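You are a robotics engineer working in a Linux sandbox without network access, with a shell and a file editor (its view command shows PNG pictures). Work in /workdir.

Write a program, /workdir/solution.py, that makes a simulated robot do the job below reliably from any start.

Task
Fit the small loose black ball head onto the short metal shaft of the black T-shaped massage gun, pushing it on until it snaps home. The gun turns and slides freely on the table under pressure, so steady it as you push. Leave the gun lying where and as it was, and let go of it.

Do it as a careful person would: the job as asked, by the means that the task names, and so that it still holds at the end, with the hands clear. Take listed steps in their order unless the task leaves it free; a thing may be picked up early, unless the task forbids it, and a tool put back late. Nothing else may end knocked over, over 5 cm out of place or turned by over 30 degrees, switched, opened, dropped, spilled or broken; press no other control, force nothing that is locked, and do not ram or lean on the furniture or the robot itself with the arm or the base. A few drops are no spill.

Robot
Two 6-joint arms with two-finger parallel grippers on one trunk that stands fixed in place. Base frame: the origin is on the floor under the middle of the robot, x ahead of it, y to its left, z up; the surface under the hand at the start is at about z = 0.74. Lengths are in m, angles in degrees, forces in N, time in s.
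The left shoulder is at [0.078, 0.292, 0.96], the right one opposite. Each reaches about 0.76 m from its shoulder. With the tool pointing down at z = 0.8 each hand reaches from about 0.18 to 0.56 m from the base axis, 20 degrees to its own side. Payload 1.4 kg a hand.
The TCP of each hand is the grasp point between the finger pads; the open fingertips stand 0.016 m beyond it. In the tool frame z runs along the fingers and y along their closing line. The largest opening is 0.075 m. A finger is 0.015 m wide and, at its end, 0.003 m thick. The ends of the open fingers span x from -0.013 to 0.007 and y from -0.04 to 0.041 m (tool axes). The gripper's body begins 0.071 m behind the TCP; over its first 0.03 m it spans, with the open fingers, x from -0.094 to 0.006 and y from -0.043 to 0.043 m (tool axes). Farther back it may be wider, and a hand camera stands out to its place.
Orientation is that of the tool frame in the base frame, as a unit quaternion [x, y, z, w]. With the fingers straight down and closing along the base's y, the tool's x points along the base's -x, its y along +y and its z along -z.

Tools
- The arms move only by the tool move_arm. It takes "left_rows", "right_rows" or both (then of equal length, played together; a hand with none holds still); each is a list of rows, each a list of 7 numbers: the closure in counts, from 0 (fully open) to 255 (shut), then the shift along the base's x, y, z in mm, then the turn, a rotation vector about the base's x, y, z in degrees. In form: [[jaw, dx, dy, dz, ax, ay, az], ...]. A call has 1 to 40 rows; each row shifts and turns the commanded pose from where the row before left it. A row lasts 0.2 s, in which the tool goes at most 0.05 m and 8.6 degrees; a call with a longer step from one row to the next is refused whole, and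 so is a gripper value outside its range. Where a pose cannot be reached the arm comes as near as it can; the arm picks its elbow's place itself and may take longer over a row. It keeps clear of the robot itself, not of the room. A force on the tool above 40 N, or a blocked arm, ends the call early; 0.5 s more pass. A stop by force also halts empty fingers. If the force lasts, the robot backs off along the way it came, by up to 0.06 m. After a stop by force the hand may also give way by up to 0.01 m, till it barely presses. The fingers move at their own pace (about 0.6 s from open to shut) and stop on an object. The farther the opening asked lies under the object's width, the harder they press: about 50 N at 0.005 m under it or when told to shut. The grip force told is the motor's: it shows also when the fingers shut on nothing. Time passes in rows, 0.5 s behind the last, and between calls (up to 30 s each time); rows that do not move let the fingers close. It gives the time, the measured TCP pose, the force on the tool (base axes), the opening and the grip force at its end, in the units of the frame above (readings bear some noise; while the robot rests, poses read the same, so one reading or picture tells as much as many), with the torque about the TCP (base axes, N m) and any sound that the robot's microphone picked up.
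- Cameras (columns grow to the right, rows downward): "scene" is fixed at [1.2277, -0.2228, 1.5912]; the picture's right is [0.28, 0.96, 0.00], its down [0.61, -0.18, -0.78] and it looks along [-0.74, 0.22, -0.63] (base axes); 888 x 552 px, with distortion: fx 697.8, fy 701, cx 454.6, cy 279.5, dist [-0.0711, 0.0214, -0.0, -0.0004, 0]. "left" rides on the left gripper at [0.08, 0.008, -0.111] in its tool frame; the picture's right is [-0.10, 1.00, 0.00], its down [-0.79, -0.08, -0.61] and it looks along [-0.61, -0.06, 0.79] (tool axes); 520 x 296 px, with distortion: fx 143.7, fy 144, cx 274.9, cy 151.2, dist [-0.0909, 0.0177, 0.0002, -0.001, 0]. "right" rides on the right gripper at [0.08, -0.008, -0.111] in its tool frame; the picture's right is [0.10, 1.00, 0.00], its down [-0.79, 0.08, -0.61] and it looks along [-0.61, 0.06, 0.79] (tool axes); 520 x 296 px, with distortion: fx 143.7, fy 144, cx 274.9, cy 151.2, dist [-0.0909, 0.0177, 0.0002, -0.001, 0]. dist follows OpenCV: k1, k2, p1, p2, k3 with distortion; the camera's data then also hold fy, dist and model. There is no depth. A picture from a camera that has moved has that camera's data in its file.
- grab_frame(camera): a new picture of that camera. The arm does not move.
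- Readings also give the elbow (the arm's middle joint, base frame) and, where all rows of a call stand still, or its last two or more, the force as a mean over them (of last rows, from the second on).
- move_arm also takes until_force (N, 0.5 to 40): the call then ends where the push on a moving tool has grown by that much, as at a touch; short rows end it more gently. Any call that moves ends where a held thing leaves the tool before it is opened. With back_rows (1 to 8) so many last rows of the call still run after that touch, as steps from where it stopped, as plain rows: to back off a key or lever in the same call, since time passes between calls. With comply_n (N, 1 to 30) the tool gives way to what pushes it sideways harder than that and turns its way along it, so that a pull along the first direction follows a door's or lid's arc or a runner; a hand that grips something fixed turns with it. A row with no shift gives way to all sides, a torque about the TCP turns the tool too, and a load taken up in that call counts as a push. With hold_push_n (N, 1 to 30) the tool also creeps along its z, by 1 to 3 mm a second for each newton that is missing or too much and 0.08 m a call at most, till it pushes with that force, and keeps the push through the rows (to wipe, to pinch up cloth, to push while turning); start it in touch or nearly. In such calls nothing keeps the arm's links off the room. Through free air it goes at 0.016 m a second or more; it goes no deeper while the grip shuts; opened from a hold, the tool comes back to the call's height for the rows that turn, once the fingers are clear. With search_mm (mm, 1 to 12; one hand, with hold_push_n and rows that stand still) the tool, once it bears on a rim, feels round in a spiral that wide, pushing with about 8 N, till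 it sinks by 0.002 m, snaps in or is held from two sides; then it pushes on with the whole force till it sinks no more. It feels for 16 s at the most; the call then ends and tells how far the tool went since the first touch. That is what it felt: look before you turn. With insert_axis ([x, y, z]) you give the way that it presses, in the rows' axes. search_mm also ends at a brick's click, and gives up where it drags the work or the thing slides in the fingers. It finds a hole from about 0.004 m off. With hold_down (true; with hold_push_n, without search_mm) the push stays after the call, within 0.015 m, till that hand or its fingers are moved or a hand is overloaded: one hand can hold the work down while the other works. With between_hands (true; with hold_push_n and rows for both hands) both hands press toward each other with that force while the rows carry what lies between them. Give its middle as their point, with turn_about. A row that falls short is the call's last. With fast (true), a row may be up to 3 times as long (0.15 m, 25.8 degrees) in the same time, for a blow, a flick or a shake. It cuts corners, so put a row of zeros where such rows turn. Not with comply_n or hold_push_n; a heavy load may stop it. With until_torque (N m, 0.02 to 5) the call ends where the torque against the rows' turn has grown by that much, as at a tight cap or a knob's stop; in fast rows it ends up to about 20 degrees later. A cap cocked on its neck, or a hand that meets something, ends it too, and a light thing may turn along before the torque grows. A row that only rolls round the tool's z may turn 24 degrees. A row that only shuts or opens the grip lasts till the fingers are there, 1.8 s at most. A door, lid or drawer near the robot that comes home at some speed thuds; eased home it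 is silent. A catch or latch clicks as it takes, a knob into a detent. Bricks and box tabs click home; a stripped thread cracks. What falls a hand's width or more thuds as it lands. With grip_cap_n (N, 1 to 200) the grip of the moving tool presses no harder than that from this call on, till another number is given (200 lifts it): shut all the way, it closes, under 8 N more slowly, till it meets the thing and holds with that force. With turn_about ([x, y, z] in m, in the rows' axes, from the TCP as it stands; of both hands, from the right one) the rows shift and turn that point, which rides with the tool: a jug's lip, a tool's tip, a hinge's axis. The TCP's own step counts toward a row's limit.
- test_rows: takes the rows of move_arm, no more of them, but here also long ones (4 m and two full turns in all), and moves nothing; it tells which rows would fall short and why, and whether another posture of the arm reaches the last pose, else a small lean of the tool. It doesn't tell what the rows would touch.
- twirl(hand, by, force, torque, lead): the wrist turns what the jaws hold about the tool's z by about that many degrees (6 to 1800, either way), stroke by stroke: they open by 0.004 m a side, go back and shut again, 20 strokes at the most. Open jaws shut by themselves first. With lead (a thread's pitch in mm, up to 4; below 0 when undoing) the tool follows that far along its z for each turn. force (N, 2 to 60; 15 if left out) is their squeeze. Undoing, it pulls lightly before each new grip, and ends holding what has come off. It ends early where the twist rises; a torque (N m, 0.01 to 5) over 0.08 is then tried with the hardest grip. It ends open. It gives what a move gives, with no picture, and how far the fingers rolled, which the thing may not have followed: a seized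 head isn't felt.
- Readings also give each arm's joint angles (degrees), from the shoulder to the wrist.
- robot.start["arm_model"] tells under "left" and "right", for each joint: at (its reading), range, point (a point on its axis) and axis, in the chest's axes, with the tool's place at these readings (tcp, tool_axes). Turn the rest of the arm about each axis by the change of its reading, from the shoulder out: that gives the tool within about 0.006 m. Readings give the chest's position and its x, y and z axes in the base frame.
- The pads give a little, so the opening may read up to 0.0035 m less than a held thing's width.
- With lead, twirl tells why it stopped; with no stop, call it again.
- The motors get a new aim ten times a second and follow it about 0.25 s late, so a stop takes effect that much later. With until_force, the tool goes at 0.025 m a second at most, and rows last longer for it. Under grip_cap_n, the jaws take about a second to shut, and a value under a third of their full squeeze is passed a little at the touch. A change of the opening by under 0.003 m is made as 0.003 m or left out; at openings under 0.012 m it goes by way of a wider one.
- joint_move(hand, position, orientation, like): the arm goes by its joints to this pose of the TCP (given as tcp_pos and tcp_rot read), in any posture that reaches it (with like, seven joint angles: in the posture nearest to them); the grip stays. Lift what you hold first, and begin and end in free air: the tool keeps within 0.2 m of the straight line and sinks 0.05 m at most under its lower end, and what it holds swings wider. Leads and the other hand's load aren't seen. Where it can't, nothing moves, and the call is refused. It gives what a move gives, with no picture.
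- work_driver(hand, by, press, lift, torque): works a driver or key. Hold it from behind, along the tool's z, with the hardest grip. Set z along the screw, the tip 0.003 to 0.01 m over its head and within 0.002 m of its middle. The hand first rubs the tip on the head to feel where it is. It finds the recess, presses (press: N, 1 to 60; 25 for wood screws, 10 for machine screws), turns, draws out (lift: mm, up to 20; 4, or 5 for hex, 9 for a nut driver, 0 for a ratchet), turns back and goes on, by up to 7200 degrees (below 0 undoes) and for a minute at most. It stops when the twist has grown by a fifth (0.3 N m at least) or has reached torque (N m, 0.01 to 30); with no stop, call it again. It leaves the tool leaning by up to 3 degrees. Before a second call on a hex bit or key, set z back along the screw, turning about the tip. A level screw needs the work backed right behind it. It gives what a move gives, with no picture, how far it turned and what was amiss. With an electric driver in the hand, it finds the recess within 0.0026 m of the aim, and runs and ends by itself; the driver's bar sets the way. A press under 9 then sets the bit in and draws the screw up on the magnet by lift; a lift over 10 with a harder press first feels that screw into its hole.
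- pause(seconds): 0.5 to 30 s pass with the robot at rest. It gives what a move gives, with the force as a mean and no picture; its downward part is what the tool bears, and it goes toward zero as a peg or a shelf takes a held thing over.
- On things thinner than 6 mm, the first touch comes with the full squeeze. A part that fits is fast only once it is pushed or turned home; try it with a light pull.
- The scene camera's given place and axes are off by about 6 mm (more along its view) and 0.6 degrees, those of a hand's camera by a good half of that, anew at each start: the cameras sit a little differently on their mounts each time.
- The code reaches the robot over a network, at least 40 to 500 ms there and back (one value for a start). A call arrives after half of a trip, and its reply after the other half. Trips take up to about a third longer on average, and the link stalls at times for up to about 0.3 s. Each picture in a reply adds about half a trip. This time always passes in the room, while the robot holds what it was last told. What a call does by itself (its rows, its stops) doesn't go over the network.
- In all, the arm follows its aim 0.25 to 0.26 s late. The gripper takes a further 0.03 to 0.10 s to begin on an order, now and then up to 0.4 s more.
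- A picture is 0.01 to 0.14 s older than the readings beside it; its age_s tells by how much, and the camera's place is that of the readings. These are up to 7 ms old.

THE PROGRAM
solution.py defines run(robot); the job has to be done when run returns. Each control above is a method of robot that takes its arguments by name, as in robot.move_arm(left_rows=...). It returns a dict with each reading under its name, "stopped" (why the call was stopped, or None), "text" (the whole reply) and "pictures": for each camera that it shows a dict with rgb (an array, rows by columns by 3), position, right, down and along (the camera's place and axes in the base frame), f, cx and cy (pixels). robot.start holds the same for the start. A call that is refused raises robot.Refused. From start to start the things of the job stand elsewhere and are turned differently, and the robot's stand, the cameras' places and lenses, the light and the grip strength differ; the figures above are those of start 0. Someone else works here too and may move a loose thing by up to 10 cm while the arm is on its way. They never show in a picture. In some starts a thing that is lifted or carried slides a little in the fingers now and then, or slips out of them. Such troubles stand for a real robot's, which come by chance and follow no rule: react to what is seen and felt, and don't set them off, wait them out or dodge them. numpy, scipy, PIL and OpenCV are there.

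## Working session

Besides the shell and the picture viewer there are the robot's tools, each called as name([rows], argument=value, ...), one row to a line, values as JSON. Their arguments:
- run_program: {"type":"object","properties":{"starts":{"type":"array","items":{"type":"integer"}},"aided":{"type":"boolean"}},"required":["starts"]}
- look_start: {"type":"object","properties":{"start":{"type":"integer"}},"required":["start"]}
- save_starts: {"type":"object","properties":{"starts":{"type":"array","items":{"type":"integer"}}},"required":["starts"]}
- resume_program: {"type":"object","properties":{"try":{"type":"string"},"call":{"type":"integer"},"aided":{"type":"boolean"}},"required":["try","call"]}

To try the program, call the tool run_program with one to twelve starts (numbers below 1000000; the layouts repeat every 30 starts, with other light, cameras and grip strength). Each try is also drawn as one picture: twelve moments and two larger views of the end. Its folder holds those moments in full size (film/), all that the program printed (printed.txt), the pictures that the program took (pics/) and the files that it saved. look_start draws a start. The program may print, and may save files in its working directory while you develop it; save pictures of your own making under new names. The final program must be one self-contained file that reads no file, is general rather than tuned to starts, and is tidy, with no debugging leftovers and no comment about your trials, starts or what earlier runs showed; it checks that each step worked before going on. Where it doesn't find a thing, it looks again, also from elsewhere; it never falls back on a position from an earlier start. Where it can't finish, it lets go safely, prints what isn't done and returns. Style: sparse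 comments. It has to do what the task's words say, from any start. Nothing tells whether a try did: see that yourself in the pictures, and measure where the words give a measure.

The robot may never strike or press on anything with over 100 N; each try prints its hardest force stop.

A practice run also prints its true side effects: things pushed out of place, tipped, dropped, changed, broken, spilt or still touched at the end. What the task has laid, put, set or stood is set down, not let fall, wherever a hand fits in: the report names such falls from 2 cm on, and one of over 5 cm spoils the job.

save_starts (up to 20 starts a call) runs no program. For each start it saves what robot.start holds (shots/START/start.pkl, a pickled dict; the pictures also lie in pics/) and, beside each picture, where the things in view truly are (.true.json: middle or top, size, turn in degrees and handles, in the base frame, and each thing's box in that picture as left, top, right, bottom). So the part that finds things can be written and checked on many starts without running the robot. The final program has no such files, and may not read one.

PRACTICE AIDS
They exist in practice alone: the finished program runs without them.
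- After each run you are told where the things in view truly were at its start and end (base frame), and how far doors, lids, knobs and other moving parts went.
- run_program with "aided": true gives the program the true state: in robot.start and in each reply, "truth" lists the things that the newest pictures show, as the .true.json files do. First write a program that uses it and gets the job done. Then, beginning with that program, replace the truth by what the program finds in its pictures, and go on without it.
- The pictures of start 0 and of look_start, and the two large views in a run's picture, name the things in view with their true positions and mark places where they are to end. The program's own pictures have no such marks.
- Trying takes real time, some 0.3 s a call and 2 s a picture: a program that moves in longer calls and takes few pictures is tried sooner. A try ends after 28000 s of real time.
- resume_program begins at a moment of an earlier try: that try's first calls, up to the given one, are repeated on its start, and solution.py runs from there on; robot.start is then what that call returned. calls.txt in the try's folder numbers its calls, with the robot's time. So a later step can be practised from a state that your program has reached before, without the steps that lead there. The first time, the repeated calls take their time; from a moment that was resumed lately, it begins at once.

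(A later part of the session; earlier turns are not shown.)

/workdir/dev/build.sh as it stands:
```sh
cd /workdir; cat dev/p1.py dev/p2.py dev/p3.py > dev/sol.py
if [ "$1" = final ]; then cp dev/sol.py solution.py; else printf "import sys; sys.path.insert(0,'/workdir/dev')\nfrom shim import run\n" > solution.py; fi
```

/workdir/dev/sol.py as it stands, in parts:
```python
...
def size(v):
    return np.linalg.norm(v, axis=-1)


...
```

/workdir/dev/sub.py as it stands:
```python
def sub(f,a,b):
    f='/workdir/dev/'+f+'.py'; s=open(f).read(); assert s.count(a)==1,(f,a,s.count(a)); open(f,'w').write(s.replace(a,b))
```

```bash
cd /workdir; sed -n 318,422p dev/p1.py
```

```text
    def __init__(self, start):
        self.state = np.r_[WORK_SPOT, np.zeros(4), WORK_SPOT, np.zeros(40)]
        self.cov = np.diag(np.r_[LOOSE["gun"][1], LOOSE["ball"][1], [0.008] * 3, [0.6 * DEG] * 3,
                                 HAND_SPREAD, HAND_SPREAD, [0.003] * 6, [0.3] * 3, JOINT_SPREAD, JOINT_SPREAD] ** 2)
        self.known, self.gripped, self.bearer = set(), set(), None
        self.read, self.gap, self.force, self.mount, self.levers, self.droop = ({} for _ in range(6))
        self.follow(start)
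        for hand in HANDS:
            view, (position, axes) = View(start["pictures"][hand]), self.read[hand]
            self.mount[hand] = (view.position - position) @ axes, axes.T @ view.axes

    @property
    def carrier(self):
        return self.bearer if self.bearer in HANDS else None

    def frame(self, thing, state=None):
        """Position and axes of the gun, the ball or a hand's tool."""
        state = self.state if state is None else state
        if thing == "gun":
            axes = rot(state[5] * UP) @ rot([state[3], state[4], 0])
            return state[:3] - axes @ GUN_MIDDLE, axes
        if thing == "ball":
            position, axes = self.frame(self.bearer, state) if self.bearer else (np.zeros(3), np.eye(3))
            return position + axes @ state[BALL], np.eye(3)
        position, axes = self.read[thing]
        error = self.pose_error(thing, state)
        return position + error[:3], rot(error[3:]) @ axes

    def pose_error(self, hand, state):
        return state[POSE_ERROR[hand]] + self.levers[hand] @ (state[JOINT_ERROR[hand]] + self.droop[hand])

    def ball_on_gun(self):
        origin, axes = self.frame("gun")
        return (self.frame("ball")[0] - origin) @ axes

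    def as_read(self, hand, position, axes):
        error = self.pose_error(hand, self.state)
        return position - error[:3], rot(-error[3:]) @ axes

    def joints(self, hand):
        return inverse(hand, *self.read[hand])

    def follow(self, reply):
        for hand in HANDS:
            self.gap[hand], self.force[hand] = reply[hand + "_finger_gap"], np.array(reply[hand + "_wrist_force"])
            self.moved_to(hand, np.array(reply[hand + "_tcp_pos"]), Rotation.from_quat(reply[hand + "_tcp_rot"]).as_matrix())

    def moved_to(self, hand, position, axes):
        before = self.read.get(hand, (position, axes))
        motion = np.r_[position - before[0], rotvec(axes @ before[1].T)]
        shift, angle = size(motion[:3]), size(motion[3:])
        if hand == self.carrier and size(self.ball_on_gun() - SEAT) < 0.005:
            # Once the shaft holds the ball, the joints flex and the hand makes only a part of the motion read.
            self.cov[POSE_ERROR[hand], POSE_ERROR[hand]] += np.outer(motion, motion) * 0.4 / max(1, shift / 0.01) ** 2
        play = np.clip(0.4 * shift, 0.0001, 0.0006)
        drift = np.repeat([size([play, 0.02 * shift, 0.008 * angle]), size([4 * play, 0.1 * shift, 0.04 * angle])], 3)
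        drift = np.minimum(drift, 0.95 * HAND_SPREAD)
        keep = np.ones(len(self.state))
        keep[POSE_ERROR[hand]] = np.sqrt(1 - (drift / HAND_SPREAD) ** 2)
        self.state, self.cov = self.state * keep, self.cov * np.outer(keep, keep)
        self.loosen(POSE_ERROR[hand], drift)
        self.read[hand] = position, axes
        self.levers[hand], self.droop[hand] = jacobian(hand, self.joints(hand)), droop(hand, self.joints(hand))

    def loosen(self, part, spread):
        self.cov[part, part] += np.diag(np.square(spread))

    def unsettle(self, much):
        """Allow for the hands and what they grip to have given way."""
        for hand in HANDS:
            self.loosen(POSE_ERROR[hand], much * np.repeat([0.0007, 0.003], 3))
        if "gun" in self.gripped:
            self.loosen(GUN, much * np.array([0.0007, 0.0007, 0.0003, 0.004, 0.007, 0.007]))
        if "ball" in self.gripped:
            self.loosen(BALL, much * np.array([0.0005, 0.0001, 0.0005]))

    def reset(self, part, value, spread):
        self.state[part] = value
        self.cov[part, :] = self.cov[:, part] = 0
        self.loosen(part, spread)

    def take_ball(self, hand):
        def in_tool(state):
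            position, axes = self.frame(hand, state)
            return np.r_[state[GUN], (self.frame("ball", state)[0] - position) @ axes, state[BALL.stop:]]
        slope = derivative(in_tool, self.state)
        self.state, self.cov, self.bearer = in_tool(self.state), slope @ self.cov @ slope.T, hand
        self.loosen(BALL, [0.0007] * 3)
        self.reset(slice(7, 8), 0, [0.0003])
        self.gripped.add("ball")

    def seat_ball(self, play):
        self.bearer = "gun"
        self.reset(BALL, SEAT, [play] * 3)

    def lose_ball(self):
        self.reset(BALL, self.frame("ball")[0], LOOSE["ball"][1])
        self.bearer = None
        self.gripped.discard("ball")
        self.known.discard("ball")

    def settle_gun(self, play):
        """Take the gun to lie flat on the table, having shifted by about `play`."""
        self.loosen(GUN, play * np.array([1, 1, 0, 0, 0, 10]))
```

```bash
cd /workdir; cat dev/p2.py
```

```text
# ---------------------------------------------------------------- planning

OPEN, GUN_GAP, LOOSE_GAP, BALL_GAP = 0.075, 0.064, 0.045, 0.035
BALL_IN_TOOL = np.array([-0.001, 0, 0.0085])
GUN_IN_TOOL = np.array([0, 0, 0.006])
HOVER = 0.06
APPROACH = np.array([0.025, 0, 0.045])
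# Grips on the gun: x, y, heading of the hand's camera side in degrees, and how poorly each takes the push.
GUN_GRIPS = np.array([[-0.093, 0, 0, 0.3], [-0.093, 0, 180, 0.3], [-0.06, -0.042, 90, 0], [-0.06, -0.058, 90, 0.3],
                      [-0.06, -0.07, 270, 1.2], [-0.06, -0.088, 270, 2]])
GUN_TIPS = np.array([SEAT, BARREL[0], HANDLE[0], HANDLE[1], (HANDLE[0] + HANDLE[1]) / 2])
SLIDE_COST = 0.8


def tilted(lean, side=0):
    """Axes of a tool that points down with its camera toward +x, leant that way and tipped sideways (degrees)."""
    return Rotation.from_euler("YX", np.c_[lean, 180 + side + 0 * lean], degrees=True).as_matrix()


def shortfall(value, least, enough):
    """0 where a clearance is ample, rising to 1 where it is just bearable, infinite below that."""
    return np.where(value >= least, (np.maximum(enough - value, 0) / (enough - least)) ** 2, np.inf)


def beam_distance(points):
    return size(np.maximum(points[..., ::2] - BEAM_CORNER, 0))


def separation(a, b):
    """Clearance between each posture in a and each in b, both given as (centres, radii)."""
    flat = b[0].reshape(-1, 3)
    return np.array([((cdist(centres, flat) - a[1][:, None]).min(0).reshape(-1, len(b[1])) - b[1]).min(1)
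                     for centres in a[0].reshape(-1, len(a[1]), 3)])


def between(first, second, share):
    """The gun's pose part way along a slide."""
    middles = [origin + axes @ GUN_MIDDLE for origin, axes in (first, second)]
    axes = turn(share * rotvec(second[1] @ first[1].T)[2]) @ first[1]
    return middles[0] + share * (middles[1] - middles[0]) * [1, 1, 0] - axes @ GUN_MIDDLE, axes


def on(gun, points, axes=np.eye(3)):
    """Points and axes that are given in the gun's frame, in the base frame."""
    return gun[0] + points @ gun[1].T, gun[1] @ axes


class Planner:
    def __init__(self, tracker):
        self.tracker, self.clutter = tracker, Clutter(tracker)
        self.care = 1  # the weight of clearances against other costs

    def crowding(self, centres, radii):
        """The cost of being near other things; it stays finite, as their extent is only roughly known."""
        return 50 * np.maximum(2 - self.clutter.distance(centres) / radii, 0) ** 2 @ radii

    def room(self, centres, radii, gun=None):
        """Each sphere's clearance from the table, the gun and the robot's beam."""
        return centres[..., 2] - TABLE - radii, gun_distance(centres, gun or self.tracker.frame("gun")) - radii, beam_distance(centres) - radii

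    def rate(self, hand, positions, axes, gap, above, gun=None):
        """Joints at and `above` tool poses, and their costs."""
        joints, raised = inverse(hand, positions, axes), inverse(hand, positions + above, axes)
        cost = shortfall(np.minimum(joint_margin(joints), joint_margin(raised)), 4 * DEG, 22 * DEG)
        centres, radii = arm_spheres(hand, np.nan_to_num(joints), gap)
        table, gun, beam = self.room(centres, radii, gun)
        beam = np.minimum(beam, beam_distance(centres + above) - radii)
        cost += shortfall(table[:, FINGER_PARTS:].min(1), 0.008, 0.025) + 1.5 * shortfall(table.min(1), 0.001, 0.006)
        cost += 0.5 * shortfall(gun.min(1), 0.002, 0.008) + shortfall(beam.min(1), 0.015, 0.04)
        cost += self.crowding(centres, radii)
        return np.nan_to_num(joints), np.nan_to_num(raised), self.care * cost

    def holds(self, hand, gun):
        """Ways to grip the gun where it lies: tool poses in the gun frame and costs."""
        index, lean, side = grid(range(len(GUN_GRIPS)), range(-30, 46, 5), range(-16, 17, 8)).T
        grips = GUN_GRIPS[index.astype(int)]
        axes = turn(grips[:, 2] * DEG) @ tilted(lean, side)
        positions = grips[:, :3] * [1, 1, 0] - axes @ GUN_IN_TOOL
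        cost = self.rate(hand, *on(gun, positions, axes), GUN_GAP, HOVER * UP)[2] + grips[:, 3] + (lean / 70) ** 2 + (side / 30) ** 2
        return positions[cost < np.inf], axes[cost < np.inf], cost[cost < np.inf]

    def slides(self, hand, positions, axes, first, second):
        """For each grip, the joints after sliding the gun between two poses, and the cost of the worst moment."""
        poses = [between(first, second, share) for share in np.linspace(0, 1, 6)]
        joints, _, costs = zip(*(self.rate(hand, *on(gun, positions, axes), GUN_GAP, 0.01 * UP, gun) for gun in poses))
        hits = np.array([(self.clutter.distance(on(gun, GUN_TIPS)[0]) < 0.03).sum() for gun in poses])
        smooth = abs(np.diff(joints, axis=0)).max((0, 2)) < 1
        return joints[-1], np.where(smooth, np.max(costs, 0) - costs[0], np.inf) + 1.5 * (hits.max() - hits[0])

    def grip_to_slide(self, hands, place):
        """The hand and the grip that suit best for sliding the gun to a pose."""
        best, lying = (np.inf, None), self.tracker.frame("gun")
        for hand in hands:
            positions, axes, cost = self.holds(hand, lying)
            if len(cost):
                cost = cost + self.slides(hand, positions, axes, lying, place)[1]
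                if cost.min() < best[0]:
                    best = cost.min(), (hand, positions[cost.argmin()], axes[cost.argmin()])
        if not best[1]:
            raise Trouble("no grip lets the gun be slid back")
        return best[1]

    def fits(self, hand, tilts, gun):
        """Ways to bring the ball to the shaft with one of these tilts: their index, joints, axes in the gun frame, spheres, costs."""
        index, heading = grid(range(len(tilts)), range(0, 360, 6)).T
        index = index.astype(int)
        axes = turn(heading * DEG) @ tilts[index]
        skew = np.arctan2(abs(axes[:, 0, 1]), abs(axes[:, 1, 1]))
        usable = (skew < 37 * DEG) & (axes[:, 0, 0] < 0)
        index, axes, skew = index[usable], axes[usable], skew[usable]
        joints, raised, cost = self.rate(hand, *on(gun, SEAT - axes @ BALL_IN_TOOL, axes), BALL_GAP, gun[1] @ APPROACH, gun)
        centres, radii = arm_spheres(hand, np.stack([joints, raised], 1), BALL_GAP)
        cost += self.care * self.crowding(centres[:, 1], radii)
        spheres = centres.reshape(len(joints), -1, 3), np.r_[radii, radii]
        return index, joints, axes, spheres, cost + (skew / (45 * DEG)) ** 2 + 0.3 * (1 + axes[:, 2, 2])

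    def can_fit(self, hand, axes):
        """Whether the ball can be brought to the shaft with these axes, the other arm staying as it is."""
        gun = self.tracker.frame("gun")
        joints, _, cost = self.rate(hand, *on(gun, SEAT - axes[None] @ BALL_IN_TOOL, axes[None]), BALL_GAP, gun[1] @ [0.01, 0, 0], gun)
        return cost[0] < 4 * self.care and separation(self.spheres(OTHER[hand], self.tracker.joints(OTHER[hand])), self.spheres(hand, joints)) > 0.01

    def picks(self, hand, ball, tilts):
        """Ways to pick the ball up, a row of headings for each tilt: joints, axes and costs."""
        axes = (ball[1] @ turn(np.arange(0, 360, 10) * DEG) @ tilts[:, None]).reshape(-1, 3, 3)
        joints, _, cost = self.rate(hand, ball[0] - axes @ BALL_IN_TOOL, axes, 0.055, HOVER * UP)
        cost += shortfall(-abs(axes[:, 2, 1]), -0.06, 0)
        return joints.reshape(len(tilts), -1, 6), axes.reshape(len(tilts), -1, 3, 3), cost.reshape(len(tilts), -1)

    def set_down(self, hand, near, held):
        """A free place close to `near` and axes with which the ball will lie still there."""
        steps = np.arange(-0.1, 0.101, 0.02)
        x, y, heading, way = grid(steps, steps, np.arange(0, 360, 20) * DEG, (-1, 1)).T
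        tipped = Rotation.from_rotvec(np.outer(way * BALL_REST_TILT, unit(held[:, 1] * [1, 1, 0]))).as_matrix()
        places, ball_axes = near + np.c_[x, y, 0 * x], turn(heading) @ tipped
        axes = ball_axes @ held
        cost = self.rate(hand, places - axes @ BALL_IN_TOOL, axes, LOOSE_GAP, HOVER * UP)[2] + 10 * np.hypot(x, y) + axes[:, 2, 2]
        cost += 2 * shortfall(gun_distance(places, self.tracker.frame("gun")), 0.025, 0.08)
        return places[cost.argmin()], ball_axes[cost.argmin()]

    def places(self, gun):
        """Poses in which to work on the gun and their costs: first where it lies, then ever farther slid and turned."""
        middle = gun[0] + gun[1] @ GUN_MIDDLE
        places = [(0, gun)]
        for share, angle in grid((0, 0.5, 1), np.arange(-160, 161, 20) * DEG):
            shift, axes = share * np.r_[WORK_SPOT - middle[:2], 0], turn(angle) @ gun[1]
            places.append((SLIDE_COST + 2 * size(shift) + 0.3 * abs(angle), (middle + shift - axes @ GUN_MIDDLE, axes)))
        return sorted(places, key=lambda place: place[0])

    def plan(self, ball=None, held=None):
        """The best postures for both hands, given the ball's pose on the table or else the carrier's axes with the ball upright."""
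        best, lying = {"cost": np.inf}, self.tracker.frame("gun")
        carriers, tilts = (HANDS, tilted(np.arange(-30, 46, 5))) if held is None else ([self.tracker.carrier], held[None])
        holds = {carrier: self.holds(OTHER[carrier], lying) for carrier in carriers}
        picks = {carrier: self.picks(carrier, ball, tilts) for carrier in carriers if held is None}
        for (detour, place), carrier in product(self.places(lying), carriers):
            positions, hold_axes, hold_cost = holds[carrier]
            if detour + hold_cost.min(initial=np.inf) >= best["cost"]:
                continue
            tilt, joints, fit_axes, fit_spheres, fit_cost = self.fits(carrier, tilts, place)
            if held is None:
                pick_joints, pick_axes, pick_cost = picks[carrier]
                pick_cost = 0.7 * pick_cost[tilt] + 0.1 * (pick_joints[tilt, :, 5] - joints[:, 5:]) ** 2
                fit_cost = fit_cost + pick_cost.min(1)
            if detour + hold_cost.min() + fit_cost.min() >= best["cost"]:
                continue
            hold_joints, slide_cost = self.slides(OTHER[carrier], positions, hold_axes, lying, place)
            hold_cost = hold_cost + slide_cost + detour
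            for i in np.argsort(hold_cost):
                hopeful = np.flatnonzero(fit_cost + hold_cost[i] < best["cost"])
                if not len(hopeful):
                    break
                apart = separation(arm_spheres(OTHER[carrier], hold_joints[i], 0.045), (fit_spheres[0][hopeful], fit_spheres[1]))[0]
                cost = hold_cost[i] + fit_cost[hopeful] + 2 * self.care * shortfall(apart, 0.015, 0.05)
                j = hopeful[cost.argmin()]
                if cost.min() < best["cost"]:
                    best = {"cost": cost.min(), "carrier": carrier, "hold": (positions[i], hold_axes[i]), "fit": fit_axes[j],
                            "pick": pick_axes[tilt[j], pick_cost[j].argmin()] if held is None else held,
                            "place": place if detour else None}
        return best

    def spheres(self, hand, joints):
        return arm_spheres(hand, joints, self.tracker.gap[hand])

    def way(self, hand, start, goal, other):
        """Cost and corners of the best path between two postures, with the other arm at the joints `other`."""
        ends = forward(hand, np.array([start, goal]))
        home = unit(ARM_BASE[hand] * [1, 1.3, 0] - ends[0] * [1, 1, 0])
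        paths = [np.array([start, goal])]
        if np.array_equal(start, goal):
            return 0, paths[0]
        for lift, back, forth in grid((0, 0.04, 0.09, 0.15), (0, 0.06, 0.14), (0, 0.06, 0.14))[1:]:
            shifted = inverse(hand, ends[0] + lift * UP + home * [[back], [forth]], ends[1])
            paths += [np.array([start, *shifted, goal]), np.array([start, shifted.mean(0), goal])]
        best = np.inf, None
        for path in paths:
            length = size(np.diff(forward(hand, path)[0], axis=0)).sum()
            if joint_margin(path[1:]).min() < 2 * DEG or not length < best[0]:
                continue
            centres, radii = self.spheres(hand, np.vstack([np.linspace(a, b, 48 // (len(path) - 1)) for a, b in zip(path, path[1:])]))
            table, gun, beam = (values.min(1) for values in self.room(centres, radii))
            arm = separation(self.spheres(OTHER[hand], other), (centres, radii))[0]
            lack = [np.max(min(enough, *values[[0, -1]]) - values) for values, enough in
                    ((table, 0.04), (gun, 0.025), (beam, 0.03), (arm, 0.045), (-self.crowding(centres, radii) / 50, 0))]
            cost = length + 20 * sum(lack)
            if cost < best[0] and min(table.min(), gun.min()) > -0.005 and all(gaps.min() > min(0.012, gaps[0] - 0.003) for gaps in (arm, beam)):
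                best = cost, path
        return best

    def passage(self, hand, start, goal, taken, other):
        """Paths that bring a hand to `goal`, the other arm first getting out of its way and clear of the spheres `taken`."""
        swing = 1 if hand == "right" else -1
        position, axes = forward(OTHER[hand], other)
        inward = unit((ARM_BASE[OTHER[hand]] - position) * [1, 1, 0])
        offsets = grid((0, 0.04, 0.1, 0.16), (0, 0.05, 0.1, 0.15), np.arange(0, 1.3, 0.15))
        asides = inverse(OTHER[hand], position + np.outer(offsets[:, 0], UP) + np.outer(offsets[:, 1], inward), axes + np.zeros((len(offsets), 1, 1)))
        asides[:, 0] += swing * offsets[:, 2]
        asides = np.vstack([other, asides[1:][joint_margin(asides[1:]) > 3 * DEG]])
        spheres = self.spheres(OTHER[hand], asides)
        apart = separation(taken, spheres).min(0)
        _, gun, beam = (values.min(1) for values in self.room(*spheres))
        costs = size(forward(OTHER[hand], asides)[0] - position) + shortfall(apart, 0.012, 0.06)
        costs[1:] += 0.05 + (shortfall(np.minimum(gun, beam), 0.015, 0.04) + 0.5 * self.crowding(*spheres))[1:]
        best = np.inf, None
        for i in np.argsort(costs)[:12]:
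            if costs[i] + size(forward(hand, goal)[0] - forward(hand, start)[0]) < best[0]:
                first, second = self.way(OTHER[hand], other, asides[i], start) if i else (0, None), self.way(hand, start, goal, asides[i])
                if costs[i] + 0.3 * first[0] + second[0] < best[0]:
                    best = costs[i] + 0.3 * first[0] + second[0], [(OTHER[hand], first[1])] * bool(i) + [(hand, second[1])]
        if best[1] is None:
            raise Trouble(f"no clear way for the {hand} arm")
        return best[1]
```

```bash
cd /workdir; sed -n 1,270p dev/p3.py
```

```text
# ---------------------------------------------------------------- doing

SHUT = 255
AWKWARD = 2.5  # the cost of a plan that is worth a second pick to avoid
BALL_SLACK, GUN_SLACK = np.array([0.002, 0.0007, 0.0016]), np.array([0.0025, 0.0015, 0.0025])
# Stages of lowering a hand: height over the grasp, multiple of the slack, opening.
GUN_STAGES = ((HOVER, 8, OPEN), (0.028, 2.5, OPEN), (0, 1, GUN_GAP))
BALL_STAGES = ((HOVER, 8, OPEN), (0.03, 4, OPEN), (0.01, 3, OPEN), (0.003, 1.5, 0.053), (0, 1, 0.04))
# Small corrections spare the shoulder, whose friction is the greatest.
NIMBLE = np.array([1, 0, 1, 1, 1, 0.2])
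# Forces up to these may be the joints' friction alone.
FRICTION = np.array([16, 16, 5.5])
# Loads on the ball, toward the gun and down: to feel whether the shaft has caught it, and to push it home.
FEELS = ((3, 0), (3, 5), (-6, 0))
PUSHES = ((4, 5), (7, 11), (7, 17), (7, 22), (6, 27), (5, 32))
# Where to aim beside the shaft (mm) and how to tip the ball (about x and y in degrees), one attempt after another.
ATTEMPTS = [(0, 0, 0), (2.5, 0, 0), (-2.5, 0, 0), (0, 20, 0), (0, -20, 0), (0, 10, 18), (0, -10, 18), (0, -10, -18), (0, 10, -18),
            (0, 36, 0), (0, -36, 0)]
# Places from which a hand can look at the table, y being to its own side.
LOOKOUTS = np.array([[0.36, 0.3, 1.03], [0.36, 0.06, 1.03], [0.34, 0.14, 0.9]])
EVERY_CAMERA = (*HANDS, "scene")


def strides(hand, joints):
    """The shifts (mm) and turns (degrees) from each posture to the next."""
    positions, axes = forward(hand, joints)
    return np.c_[1000 * np.diff(positions, axis=0), rotvec(axes[1:] @ np.swapaxes(axes[:-1], 1, 2)) / DEG]


def straying(first, second):
    """How far any end of the gun differs between two poses."""
    return size((on(first, GUN_TIPS)[0] - on(second, GUN_TIPS)[0])[:, :2]).max()


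class Arms:
    """Moves and looks, keeping the tracker up to date."""

    def __init__(self, robot):
        self.robot = robot
        self.tracker = Tracker(robot.start)
        self.aim = {hand: self.tracker.joints(hand) for hand in HANDS}
        self.jaw = {hand: 0 for hand in HANDS}
        self.holder, self.snapped = None, False
        pictures = robot.start["pictures"]
        for hand in HANDS:
            self.tracker.calibrate(hand, pictures[hand])
        for camera in ("scene", *HANDS):
            self.tracker.see(camera, pictures[camera])
        self.planner = Planner(self.tracker)
        for camera in EVERY_CAMERA:
            self.planner.clutter.carve(camera, pictures[camera])

    @property
    def gun(self):
        return self.tracker.frame("gun")

    def listen(self, reply):
        heard = str(reply.get("heard", ""))
        if "snap" in heard or "pop" in heard:
            self.snapped = heard.rfind("snap") > heard.rfind("pop")
        return reply

    def move(self, paths, step=0.03, still=0):
        """Play paths of joint postures, one for each hand named; False if the robot cut them short."""
        corners = {hand: np.vstack([self.aim[hand], path]) for hand, path in paths.items()}
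        if not all(np.isfinite(path).all() for path in corners.values()):
            return False
        rows = {hand: [] for hand in paths}
        for leg in range(len(next(iter(corners.values()))) - 1):
            rough = [strides(hand, np.linspace(*path[leg:leg + 2], 11)) for hand, path in corners.items()]
            count = int(max(10 * max(size(steps[:, :3]).max() / 1000 / step, size(steps[:, 3:]).max() / 7) for steps in rough)) + 1
            for hand, path in corners.items():
                rows[hand] += strides(hand, np.linspace(*path[leg:leg + 2], count + 1)).tolist()
        rows = {hand + "_rows": [[self.jaw[hand], *row] for row in steps + [[0] * 6] * still] for hand, steps in rows.items()}
        for first in range(0, len(next(iter(rows.values()))), 40):
            reply = self.listen(self.robot.move_arm(**{name: steps[first:first + 40] for name, steps in rows.items()}))
            self.tracker.follow(reply)
            short = [hand for hand in paths if reply["stopped"] or any(key.startswith(hand + " hand out of reach") for key in reply)]
            if short:
                self.aim.update({hand: self.tracker.joints(hand) if hand in short else corners[hand][-1] for hand in paths})
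                return False
        self.aim.update({hand: path[-1] for hand, path in corners.items()})
        return True

    def set_jaw(self, hand, gap):
        jaw, self.jaw[hand] = self.jaw[hand], int(SHUT * (1 - gap / OPEN))
        if jaw != self.jaw[hand]:
            self.move({hand: self.aim[hand]})

    def shift(self, hand, offset):
        position, axes = forward(hand, self.aim[hand])
        for share in (1, 0.7, 0.4):
            joints = inverse(hand, position + share * offset, axes)
            if joint_margin(joints) > 0:
                return self.move({hand: joints}, 0.015)

    def play(self, moves):
        for hand, path in moves:
            if path is None or not self.move({hand: path[1:]}, 0.02 if hand == self.tracker.carrier else 0.035, 1):
                raise Trouble(f"the {hand} arm did not get through")

    def travel(self, hand, position, axes, above):
        """Go to a place `above` a tool pose."""
        goal, target = (inverse(hand, position + offset, axes) for offset in (above, 0))
        other = self.tracker.joints(OTHER[hand])
        if not np.isfinite([goal, target]).all():
            raise Trouble(f"a place is out of the {hand} hand's reach")
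        if self.holder:
            self.play([(hand, self.planner.way(hand, self.aim[hand], goal, other)[1])])
        else:
            self.play(self.planner.passage(hand, self.aim[hand], goal, self.planner.spheres(hand, np.array([goal, target])), other))

    def step_aside(self, hand, postures, guns):
        """Move a hand clear of these postures of the other arm and these poses of the gun."""
        centres, radii = self.planner.spheres(OTHER[hand], postures)
        taken = np.concatenate([centres, [on(gun, GUN_TIPS)[0] for gun in guns]], 1), np.r_[radii, [0.04] * len(GUN_TIPS)]
        self.play(self.planner.passage(OTHER[hand], postures[0], postures[0], taken, self.tracker.joints(hand))[:-1])

    def flex(self, hand, force):
        """By how much to aim the soft joints beyond where they are for the tool to push with this force."""
        return self.tracker.levers[hand][:3].T @ force / STIFFNESS

    def correction(self, hand, offset):
        return NIMBLE * (np.linalg.pinv(self.tracker.levers[hand][:3] * NIMBLE) @ offset)

    def eased(self, hand, down):
        """The aim at which a hand presses down with just this force."""
        return self.aim[hand] + self.flex(hand, (self.tracker.force[hand][2] - down) * UP)

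    def miss(self, hand, point, target, axes):
        """How far a point of the tool is from its target, and by what angle the tool is off."""
        position, now = self.tracker.frame(hand)
        return target - position - now @ point, size(rotvec(axes @ now.T))

    def within(self, hand, point, target, axes, slack):
        """`slack` holds the tolerated offsets as rows, at right angles to one another."""
        offset, angle = self.miss(hand, point, target, axes)
        return size(slack @ offset / dot(slack, slack)) < 1 and angle < 3.5 * DEG

    def relieve(self, hand):
        """Lift an empty hand that has come down on something."""
        excess = self.tracker.force[hand][2] - FRICTION[2]
        if excess > 0 and self.tracker.touch_table(hand):
            self.shift(hand, (0.003 + 0.001 * excess) * UP)
        elif excess > 3:
            raise Trouble(f"the {hand} hand met something")

    def steer(self, hand, point, target, axes, slack, tries=8):
        """Bring a point of the tool to a target, correcting by the readings for sag and friction."""
        for again in range(tries):
            if hand != self.tracker.carrier:
                self.relieve(hand)
            offset, angle = self.miss(hand, point, target, axes)
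            stuck = again and any(-np.sign(offset) * self.tracker.force[hand] > FRICTION)
            if stuck or self.within(hand, point, target, axes, slack) or (self.snapped and hand == self.tracker.carrier):
                return
            joints = self.tracker.joints(hand)
            if size(offset) > 0.01 or angle > 3.5 * DEG:
                step = inverse(hand, *self.tracker.as_read(hand, target - axes @ point, axes)) - joints
            else:
                step = self.correction(hand, 0.85 * offset)
            if not self.move({hand: self.aim[hand] + step}, 0.012, 3):
                raise Trouble(f"the {hand} hand could not get where it had to be")

    def picture(self, camera):
        return self.listen(self.robot.grab_frame(camera=camera))["pictures"][camera]

    def look(self, *cameras):
        """The best that any of these cameras can tell of the gun and of the ball."""
        reports = [self.tracker.see(camera, self.picture(camera)) for camera in sorted(cameras, key=lambda camera: camera != self.tracker.carrier)]
        return {thing: max((report[thing] for report in reports), key=("hidden", "missing", "seen").index) for thing in LOOSE}

    def go_to_lookout(self, hand, lookout):
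        with suppress(Trouble):
            self.travel(hand, lookout * [1, np.sign(ARM_BASE[hand][1]), 1], turn(np.pi) @ tilted(20)[0], 0)

    def survey(self):
        """Look from both sides at what stands around the work."""
        for hand in HANDS:
            self.go_to_lookout(hand, LOOKOUTS[0])
        for camera in EVERY_CAMERA:
            picture = self.picture(camera)
            self.tracker.see(camera, picture)
            self.planner.clutter.carve(camera, picture)

    def locate(self, thing):
        """Find a loose thing, if need be all over the table and from other places."""
        if self.look("scene")[thing] == "seen" or self.look(*HANDS)[thing] == "seen":
            return
        self.tracker.known.discard(thing)
        for lookout, hand in product(LOOKOUTS, [hand for hand in HANDS if hand != self.holder]):
            self.go_to_lookout(hand, lookout)
            if self.look("scene", hand)[thing] == "seen":
                return
        raise Trouble(f"the {thing} is nowhere to be seen")


class Job(Arms):
    def __init__(self, robot):
        super().__init__(robot)
        self.plan = None
        self.ball_rest = self.gun_rest = None
        self.ball_axes = np.eye(3)  # how the ball lies on the table
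        self.held_axes = None  # axes of the carrier at which the ball is upright

    def adopt(self, plan):
        if np.isinf(plan["cost"]):
            raise Trouble("no posture lets both hands work on the gun")
        self.plan = plan

    def places(self):
        """Where the things that lie loose are."""
        tips = on(self.gun, GUN_TIPS)[0]
        return np.vstack([tips, self.tracker.frame("ball")[0]]) if not self.tracker.carrier else tips

    def line_up(self, hand, point, grasp, slack, height):
        """Steer an open hand to a height over its grasp; tells what its camera made of the things, or None if one was moved."""
        places = self.places()
        for again in range(8):
            target, axes = grasp()
            if again or height < HOVER:
                self.steer(hand, point, target + height * UP, axes, slack[:, None] * axes.T)
            report = self.look(hand)
            if report["gun"] == "missing":
                self.look("scene")
            if size(self.places() - places).max() > 0.02:
                return None
            target, axes = grasp()
            if self.within(hand, point, target + height * UP, axes, 1.3 * slack[:, None] * axes.T):
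                break
        return report

    def close_in(self, hand, thing, point, grasp, slack, stages):
        """Lower an open hand around a loose thing, looking on the way; False if something was moved meanwhile."""
        self.set_jaw(hand, OPEN)
        target, axes = grasp()
        self.travel(hand, target - axes @ point, axes, HOVER * UP)
        for height, wide, gap in stages:
            self.set_jaw(hand, gap)
            report = self.line_up(hand, point, grasp, wide * slack, height)
            if not report or report[thing] == "missing" or (report[thing] == "hidden" and height == HOVER):
                self.set_jaw(hand, OPEN)
                self.shift(hand, (HOVER - height) * UP)
                return False
        return True

    def fetch_ball(self):
        for _ in range(6):
            for thing in LOOSE:
                self.locate(thing)
            self.adopt(self.planner.plan((self.tracker.frame("ball")[0], self.ball_axes)))
            hand = self.plan["carrier"]
            if self.close_in(hand, "ball", BALL_IN_TOOL, lambda: (self.tracker.frame("ball")[0], self.plan["pick"]), BALL_SLACK, BALL_STAGES):
                self.ball_rest = self.tracker.frame("ball")[0]
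                self.grip_ball(hand)
                self.shift(hand, HOVER * UP)
                self.check_ball()
                self.look(hand)
                return
        raise Trouble("the ball could not be picked up")

    def grip_ball(self, hand):
        self.held_axes, self.ball_axes = self.ball_axes.T @ self.tracker.frame(hand)[1], np.eye(3)
        self.set_jaw(hand, 0)
        self.tracker.take_ball(hand)
        self.check_ball()

    def has_ball(self):
```

```bash
cd /workdir; sed -n 270,540p dev/p3.py; cat dev/shim.py; cat dev/sum.py
```

```text
    def has_ball(self):
        return 0.02 < self.tracker.gap[self.tracker.carrier] < 0.033

    def check_ball(self):
        if not self.has_ball():
            raise Trouble("the ball is not in the fingers")

    def take_both(self):
        """Pick the ball up and grip the gun; the ball is taken anew if the gun has come to lie awkwardly for it."""
        for _ in range(6):
            if not self.tracker.carrier:
                self.fetch_ball()
            self.locate("gun")
            plan = self.planner.plan(held=self.held_axes)
            if plan["cost"] > AWKWARD:
                ball = self.planner.set_down(self.tracker.carrier, self.ball_rest, self.held_axes)
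                if plan["cost"] > self.planner.plan(ball)["cost"] + AWKWARD:
                    self.put_ball_back()
                    continue
            self.adopt(plan)
            if self.grip_gun(OTHER[plan["carrier"]], *plan["hold"]):
                return
        raise Trouble("the gun could not be gripped")

    def grip_gun(self, hand, position, axes):
        if not self.close_in(hand, "gun", GUN_IN_TOOL, lambda: on(self.gun, position + axes @ GUN_IN_TOOL, axes), GUN_SLACK, GUN_STAGES):
            return False
        self.gun_rest, self.plan["place"] = self.gun_rest or self.gun, self.plan["place"] or self.gun
        self.set_jaw(hand, 0)
        self.holder = hand
        self.tracker.gripped.add("gun")
        self.tracker.loosen(GUN, [0.0015, 0.0015, 0.0005, 0.005, 0.01, 0.03])
        self.check_gun()
        self.look(hand)
        return True

    def has_gun(self):
        return 0.03 < self.tracker.gap[self.holder] < 0.047

    def check_gun(self):
        if not self.has_gun():
            raise Trouble("the gun is not in the fingers")

    def slide_gun(self, place, slack):
        """Slide the gripped gun over the table to a pose."""
        hand = self.holder
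        for _ in range(6):
            gun, (position, axes) = self.gun, self.tracker.frame(hand)
            if straying(gun, place) < slack:
                return
            grip = (position - gun[0]) @ gun[1], gun[1].T @ axes
            poses = [between(gun, place, share) for share in np.linspace(0, 1, 2 + int(straying(gun, place) / 0.02))]
            path = np.array([inverse(hand, *self.tracker.as_read(hand, *on(pose, *grip))) for pose in poses])
            if joint_margin(path).min() < -5 * DEG:
                raise Trouble("the gun could not be slid that far")
            path = np.clip(path, JOINT_MIN, JOINT_MAX)
            self.step_aside(OTHER[hand], path, poses)
            arrived = self.move({hand: path[1:] + self.aim[hand] - path[0]}, 0.012, 1)
            self.tracker.carry_gun(hand, (position, axes))
            self.check_gun()
            self.look(hand, "scene")
            if not arrived:
                raise Trouble("the gun could not be slid")

    def bring_ball(self, offset, axes, slack, cameras):
        """Steer the ball to an offset from its seat until the cameras agree that it is there."""
        hand = self.tracker.carrier
        for _ in range(4):
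            if self.snapped:
                return
            limits = np.array(slack)[:, None] * self.gun[1].T
            self.steer(hand, self.tracker.state[BALL], *on(self.gun, SEAT + offset, axes), limits, 5)
            self.check_ball()
            self.look(*cameras)
            if self.within(hand, self.tracker.state[BALL], *on(self.gun, SEAT + offset, axes), 1.4 * limits):
                return

    def press(self, rest, along, down):
        """From the postures `rest`, press the ball toward the gun and down while the holder bears against it."""
        shaft = self.gun[1][:, 0]
        loads = {self.tracker.carrier: -along * shaft - down * UP,
                 self.holder: 0.5 * along * shaft - (0.5 * abs(along) + 0.4 * max(down, -2 * down)) * UP}
        self.move({hand: rest[hand] + self.flex(hand, load) for hand, load in loads.items()}, 0.008, 2)
        self.tracker.unsettle(1.4)
        self.check_ball()

    def withstands(self, loads):
        """Put one load after another on the ball; True if it snapped home or stayed on the shaft throughout."""
        rest, stayed = {**self.aim, self.tracker.carrier: self.eased(self.tracker.carrier, 1.5)}, True
        for along, down in loads:
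            if stayed and not self.snapped:
                self.press(rest, along, down)
                stayed = self.snapped or self.on_shaft()
        if stayed:
            self.press(rest, 0, 0)
        else:
            self.move({self.holder: rest[self.holder]}, 0.008)
        return stayed

    def on_shaft(self):
        self.look(*HANDS)
        offset = self.tracker.ball_on_gun() - SEAT
        return size(offset[:2]) < 0.0045 and -0.003 < offset[2] < 0.007

    def seek_shaft(self):
        """Offer the ball to the shaft till it snaps home or is caught."""
        for aside, *tip in ATTEMPTS:
            axes = rot(np.r_[tip, 0] * DEG) @ self.plan["fit"]
            if any(tip) and not self.planner.can_fit(self.tracker.carrier, axes):
                continue
            self.bring_ball([0.01, aside / 1000, 0.001], axes, [0.003, 0.002, 0.0025], EVERY_CAMERA)
            for height in (-0.0015, 0.0025):
                self.bring_ball([0.0007, aside / 1000, height], axes, [0.0018, 0.001, 0.0015], HANDS)
            if self.withstands(FEELS):
                return
            self.check_gun()
        raise Trouble("the ball does not go onto the shaft")

    def regrip_ball(self):
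        """Let the caught ball come square on the shaft, and take it again."""
        hand = self.tracker.carrier
        axes = self.tracker.frame(hand)[1]
        self.set_jaw(hand, LOOSE_GAP)
        self.tracker.seat_ball(0.003)
        if self.on_shaft():
            self.line_up(hand, BALL_IN_TOOL, lambda: (self.tracker.frame("ball")[0], axes), BALL_SLACK, 0)
        if not self.on_shaft():
            self.tracker.lose_ball()
            raise Trouble("the ball fell off the shaft")
        self.grip_ball(hand)
        self.plan["fit"] = self.gun[1].T @ self.held_axes

    def fit_ball(self):
        hand = self.tracker.carrier
        target, axes = on(self.gun, SEAT, self.plan["fit"])
        self.travel(hand, target - axes @ BALL_IN_TOOL, axes, self.gun[1] @ APPROACH)
        self.check_ball()
        self.look(*EVERY_CAMERA)
        self.bring_ball([0.02, 0, 0.022], self.plan["fit"], [0.005] * 3, [hand])
        for _ in range(4):
            self.seek_shaft()
            if not self.snapped:
                self.regrip_ball()
                self.withstands(PUSHES)
            if self.snapped:
                return
        raise Trouble("the ball did not snap home")

    def release_ball(self):
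        hand = self.tracker.carrier
        if self.snapped:
            self.set_jaw(hand, LOOSE_GAP)
            self.tracker.seat_ball(0.001)
            away, closing = self.gun[1] @ APPROACH, self.tracker.frame(hand)[1][:, 1]
            self.shift(hand, away - (away @ closing) * closing)
        else:
            self.set_jaw(hand, BALL_GAP)
            self.set_jaw(hand, OPEN)
            self.tracker.lose_ball()
            self.shift(hand, HOVER * UP)
        self.look(*HANDS)

    def release_gun(self):
        hand, self.holder = self.holder, None
        self.set_jaw(hand, GUN_GAP)
        self.tracker.gripped.discard("gun")
        self.tracker.settle_gun(0.002)
        position, axes = self.tracker.read[hand]
        with suppress(Trouble):
            self.step_aside(OTHER[hand], inverse(hand, position + 0.04 * UP, axes)[None], [self.gun])
        self.shift(hand, HOVER * UP)

    def clear_hands(self):
        for hand in HANDS:
            with suppress(Trouble):
                self.step_aside(hand, self.tracker.joints(OTHER[hand])[None], [self.gun])

    def leave_gun(self):
        """Put the gun back as it lay, should it have left that pose, and let go of it."""
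        for _ in range(4):
            if self.holder:
                with suppress(Trouble):
                    self.slide_gun(self.gun_rest, 0.005)
                self.release_gun()
            self.clear_hands()
            self.locate("gun")
            if straying(self.gun, self.gun_rest) < 0.015:
                return
            self.grip_gun(*self.planner.grip_to_slide([hand for hand in HANDS if hand != self.tracker.carrier], self.gun_rest))
        raise Trouble("the gun does not lie as it did")

    def check_fit(self):
        if self.look(*EVERY_CAMERA)["ball"] == "missing" or not self.snapped:
            self.tracker.lose_ball()
            popped, self.snapped = not self.snapped, False
            self.locate("ball")
            if popped or size(self.tracker.ball_on_gun() - SEAT) > 0.015:
                raise Trouble("the ball came off again")

    def work(self):
        """Do whatever is still left to do."""
        if not self.snapped:
            if self.holder:
                self.leave_gun()
            self.take_both()
            self.slide_gun(self.plan["place"], 0.012)
            self.fit_ball()
            self.release_ball()
        self.leave_gun()
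        self.check_fit()

    def back_off(self):
        """After trouble: note what has left the fingers and lift the hands that hold nothing down."""
        self.planner.care *= 2
        if self.tracker.carrier and (self.snapped or not self.has_ball()):
            self.release_ball()
        elif self.tracker.bearer == "gun" and not self.snapped:
            self.tracker.lose_ball()
        if self.holder and not self.has_gun():
            self.release_gun()
        for hand in HANDS:
            if hand != self.holder:
                if hand != self.tracker.carrier:
                    self.set_jaw(hand, OPEN)
                self.shift(hand, max(TABLE + 0.08 - self.tracker.read[hand][0][2], 0) * UP)

    def put_ball_back(self):
        hand = self.tracker.carrier
        place, ball_axes = self.planner.set_down(hand, self.ball_rest, self.held_axes)
        point, axes = self.tracker.state[BALL].copy(), ball_axes @ self.held_axes
        self.travel(hand, place - axes @ point, axes, HOVER * UP)
        self.steer(hand, point, place + 0.008 * UP, axes, 0.004 * np.eye(3))
        self.look(hand)
        self.steer(hand, point, place - 0.001 * UP, axes, np.diag([0.004, 0.004, 0.001]), 4)
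        self.ball_axes = ball_axes
        self.release_ball()

    def give_up(self):
        if self.gun_rest:
            with suppress(Trouble):
                self.leave_gun()
        if self.holder:
            self.release_gun()
        if self.tracker.carrier:
            self.put_ball_back()
        self.clear_hands()


def run(robot):
    job, troubles = Job(robot), (Trouble, robot.Refused)
    job.survey()
    for _ in range(5):
        try:
            return job.work()
        except troubles as trouble:
            reason = trouble
            with suppress(*troubles):
                job.back_off()
    with suppress(*troubles):
        job.give_up()
    print(f"Not done: {'the gun is not back in place' if job.snapped else 'the ball head is not fitted'} ({reason}).")
import sys,pickle,time,traceback,os,copy,numpy as np
import sol
from sol import *
np.set_printoptions(precision=1,suppress=True,linewidth=250,sign=' ')
LOG=open('log.txt','w',buffering=1); EV=[]; GUNS=[]; S={'n':0,'clock':0,'truth':{},'depth':0}
def log(*a): print(*a,file=LOG)
def desc(R):
    hd=(np.degrees(np.arctan2(-R[0,1],R[1,1]))+180)%360
    return f'{hd:.0f}/{np.degrees(np.arcsin(-R[2,0])):.0f}/{np.degrees(np.arcsin(R[2,1])):.0f}'
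def truth_of(T):
    g,b=T.get('massage gun'),T.get('ball head')
    if not g or not b: return None
    G=turn(g['yaw']*DEG); t=np.array(g['centre'])+G@[.046,.047,.001]
    return t,G,np.array(b['centre']),b['tilt'],g['tilt']
def line(k,T):
    t=truth_of(T); o=f'est{k.ball_on_gun()*1000}'
    if t:
        f=k.frame('gun'); o+=f' true{(t[2]-t[0])@t[1]*1000} tilt{t[3]}/{t[4]} dg{(f[0]-t[0])*1000}{np.degrees(rotvec(f[1]@t[1].T))[2]:.1f} db{(k.frame("ball")[0]-t[2])*1000}'
    return o
class Proxy:
    Refused=Exception
    def __init__(s,r): s.r=r; s.start=r.start; s.Refused=r.Refused; s.note(r.start)
    def note(s,r):
        for t in r.get('truth') or []: S['truth'][t['name']]=t
        S['clock']=r.get('clock',S['clock'])
    def __getattr__(s,n):
        def f(**k):
            r=getattr(s.r,n)(**k); S['n']+=1; s.note(r)
            if n=='grab_frame' and r.get('heard'): log('      grab !!',r['heard'])
            t=S['truth'].get('massage gun')
            if t and n!='grab_frame': GUNS.append((S['n'],*t['centre'][:2],t['yaw'],t['foot_top_z'][1]))
            if n!='grab_frame':
                ex={a:v for a,v in r.items() if not a.startswith(('left_tcp','right_tcp','chest')) and not a.endswith(('_force','mean force','_torque','_gap','joint angles','_elbow',"tool's z of")) and a not in('text','clock','truth','pictures') and 'stops so far' not in a and v}
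                hs=[h for h in HANDS if h+'_rows' in k or k.get('hand')==h]; t=truth_of(S['truth'])
                log(f"  {S['n']:3d} {S['clock']:5.1f} {n[:4]}",*[f"{h[0]}{len(k.get(h+'_rows',[]))} p{np.array(r[h+'_tcp_pos'])*1000} F{np.array(r.get(h+'_mean force',r[h+'_wrist_force']))} g{r[h+'_finger_gap']*1000:.1f}" for h in hs],f'true{(t[2]-t[0])@t[1]*1000} t{t[3]}' if t else '',('!!',ex) if ex else '')
            return r
        return f
def record(name):
    f=getattr(Tracker,name)
    def g(s,*a):
        top=S['depth']==0; S['depth']+=1
        try: r=f(s,*a)
        finally: S['depth']-=1
        if top:
            if name=='follow': a=({k:v for k,v in a[0].items() if k not in('pictures','text')},)
            EV.append((name,a,dict(S['truth']),S['n'],set(s.gripped)))
            if name=='touch_table': log('   !! touch',a[0],r)
            if name=='see':
                l=([f[2:] for f in S.pop('fits',[]) if f[0] is s.state]+[(0,{})])[0]; log(f"L {S['n']:3d} {a[0][:5]:5s} {r['gun'][0]}{r['ball'][0]} c{l[0]:.0f}",' '.join(f'{t[0]}{v[0]*100:.0f}/{v[1]*100:.0f}' for t,v in l[1].items()),line(s,S['truth']))
        return r
    setattr(Tracker,name,g)
for n in('follow','see','calibrate','take_ball','seat_ball','lose_ball','settle_gun','loosen','reset','carry_gun','touch_table','unsettle'): record(n)
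_fit=Tracker.fit
def fit(s,*a):
    r=_fit(s,*a); S.setdefault('fits',[]).append(r); return r
Tracker.fit=fit
def announce(name):
    f=getattr(Job,name)
    def g(s,*a,**k):
        log('#',name,*[np.round(np.array(x)*1000,1) if isinstance(x,(list,np.ndarray)) and np.ndim(x)==1 and not isinstance(x[0],str) else x for x in a if not callable(x) and not isinstance(x,(dict,tuple)) and not (isinstance(x,list) and isinstance(x[0],tuple)) and np.ndim(x)<2])
        try: return f(s,*a,**k)
        except Trouble as e: log('## trouble in',name,e); raise
    setattr(Job,name,g)
for n in 'survey regrip_ball seek_shaft fetch_ball take_both fit_ball release_ball release_gun leave_gun bring_ball press locate close_in put_ball_back back_off slide_gun give_up step_aside clear_hands'.split():
    if hasattr(Job,n): announce(n)
_plan=Planner.plan
def plan(s,*a,**k):
    t0=time.time(); p=_plan(s,*a,**k)
    if np.isinf(p['cost']): log('#  no plan'); return p
    log(f"# plan {p['cost']:.2f} carrier {p['carrier']} hold {p['hold'][0][:2]*1000} {desc(p['hold'][1])} fit {desc(p['fit'])} pick {desc(p['pick'])} {'slide'+str(np.r_[(p['place'][0]+p['place'][1]@GUN_MIDDLE-s.tracker.state[:3])[:2]*1000,rotvec(p['place'][1]@s.tracker.frame('gun')[1].T)[2]/DEG].round().astype(int)) if p['place'] else ''} {time.time()-t0:.1f}s"); return p
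Planner.plan=plan
def run(robot):
    try: sol.run(Proxy(robot))
    except Exception: traceback.print_exc(file=LOG); print(traceback.format_exc()[-400:])
    finally:
        b=S['truth'].get('ball head'); log('GUNS',GUNS); b and log('BALLZ',b['foot_top_z'])
        log('END',S['n'],S['clock'],truth_of(S['truth']) and ((lambda t:((t[2]-t[0])@t[1]*1000,t[3]))(truth_of(S['truth']))))
        pickle.dump((robot.start,EV),open('events.pkl','wb'))
import sys,glob,re,numpy as np,os
def vec(s,key):
    m=re.search(key+r'\[([^\]]*)\]',s); return np.array(m.group(1).split(),float) if m else None
np.set_printoptions(precision=1,suppress=True)
for pat in sys.argv[1:]:
  for d in sorted(glob.glob(f'/workdir/runs/{pat}*'),key=lambda d:(d.split('_')[0],int(d.split('start')[-1]))):
    if not os.path.exists(d+'/log.txt'): continue
    L=open(d+'/log.txt').read().split('\n'); plans=[l for l in L if l.startswith('# plan')]
    o=os.path.basename(d)[9:]+' '+(re.sub(r' pick \S+| \S+s$','',re.sub(r'\s+',' ',plans[-1][7:])).replace('carrier ','').replace('hold ','') if plans else '')+f' np{len(plans)}'
    i=[k for k,l in enumerate(L) if re.match(r'# bring_ball \[ *0\.7 +\S+ +-1',l)]
    if i:
        l=[l for l in L[:i[0]] if l.startswith('L')][-1]
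        if vec(l,'true') is not None: o+=f" err{vec(l,'est')-vec(l,'true')} "+re.search(r'tilt\S*',l).group(0)
    sn=[k for k,l in enumerate(L) if 'snap' in l and '!!' in l]
    o+=f" tries{len(i)} "+('SNAP@'+[l for l in L[:sn[0]] if l.startswith('#')][-1][2:].replace('bring_ball','b')[:11] if sn else 'NOSNAP')
    o+=f" regrips{sum(l.startswith('# regrip') for l in L)}"
    G=[np.array(eval(l[5:])) for l in L if l.startswith('GUNS')]
    if G and len(G[0]):
        G=G[0]; k=[k for k,l in enumerate(L) if l.startswith('# close_in') and ' gun' in l]
        grip=[int(l.split()[0]) for l in L[k[0]:] if re.match(r' +\d+ ',l) and 29<float(re.findall(r' g([\d.]+)',l)[0])<48 and not re.search(r'[lr]\d\d+ p',l)] if k else []
        j=np.flatnonzero(G[:,0]<grip[0]) if grip else [0]; ref=G[j[max(len(j)-4,0)]]
        dd=lambda a,b:f'{np.hypot(*(a-b)[1:3])*1000:.0f}mm/{((a-b)[3]+180)%360-180:.0f}'
        o+=f" dist {dd(ref,G[0])} gun {dd(G[-1],ref)} top{G[:,4].max()*1000-782:.0f}"
    e=[l for l in L if l.startswith('END')]; z=[l[6:] for l in L if l.startswith('BALLZ')]
    o+=' '+(e[0].replace('array','')[4:] if e else 'NOEND')+(' HOME' if z and eval(z[0])[0]<=.746 and sn else '')
    print(re.sub(r' +',' ',o).replace('[ ','['))
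    for l in L:
        if l.startswith('## ') and 'trouble in' in l and l.split()[3] in('fetch_ball','take_both','fit_ball','leave_gun','release_ball','give_up','back_off','locate') or ('!!' in l and 'snap' not in l) or 'Error' in l: print('     ',l[:14],l[l.find('!!'):][:230] if '!!' in l else l[14:200])
```

```bash
cd /workdir/dev; cat > /tmp/e.py <<'EOF'
from sub import sub
sub('p3', "return size(offset[:2]) < 0.0045 and -0.003 < offset[2] < 0.007", "return size(offset[:2]) < 0.006 and -0.003 < offset[2] < 0.009")
EOF
PYTHONPATH=. python /tmp/e.py; cd /workdir; bash dev/build.sh; cat solution.py; python -m pyflakes dev/sol.py 2>&1 | head; awk 'length>140' dev/sol.py | wc -l
```

```text
import sys; sys.path.insert(0,'/workdir/dev')
from shim import run
python3.13: No module named pyflakes
6
```

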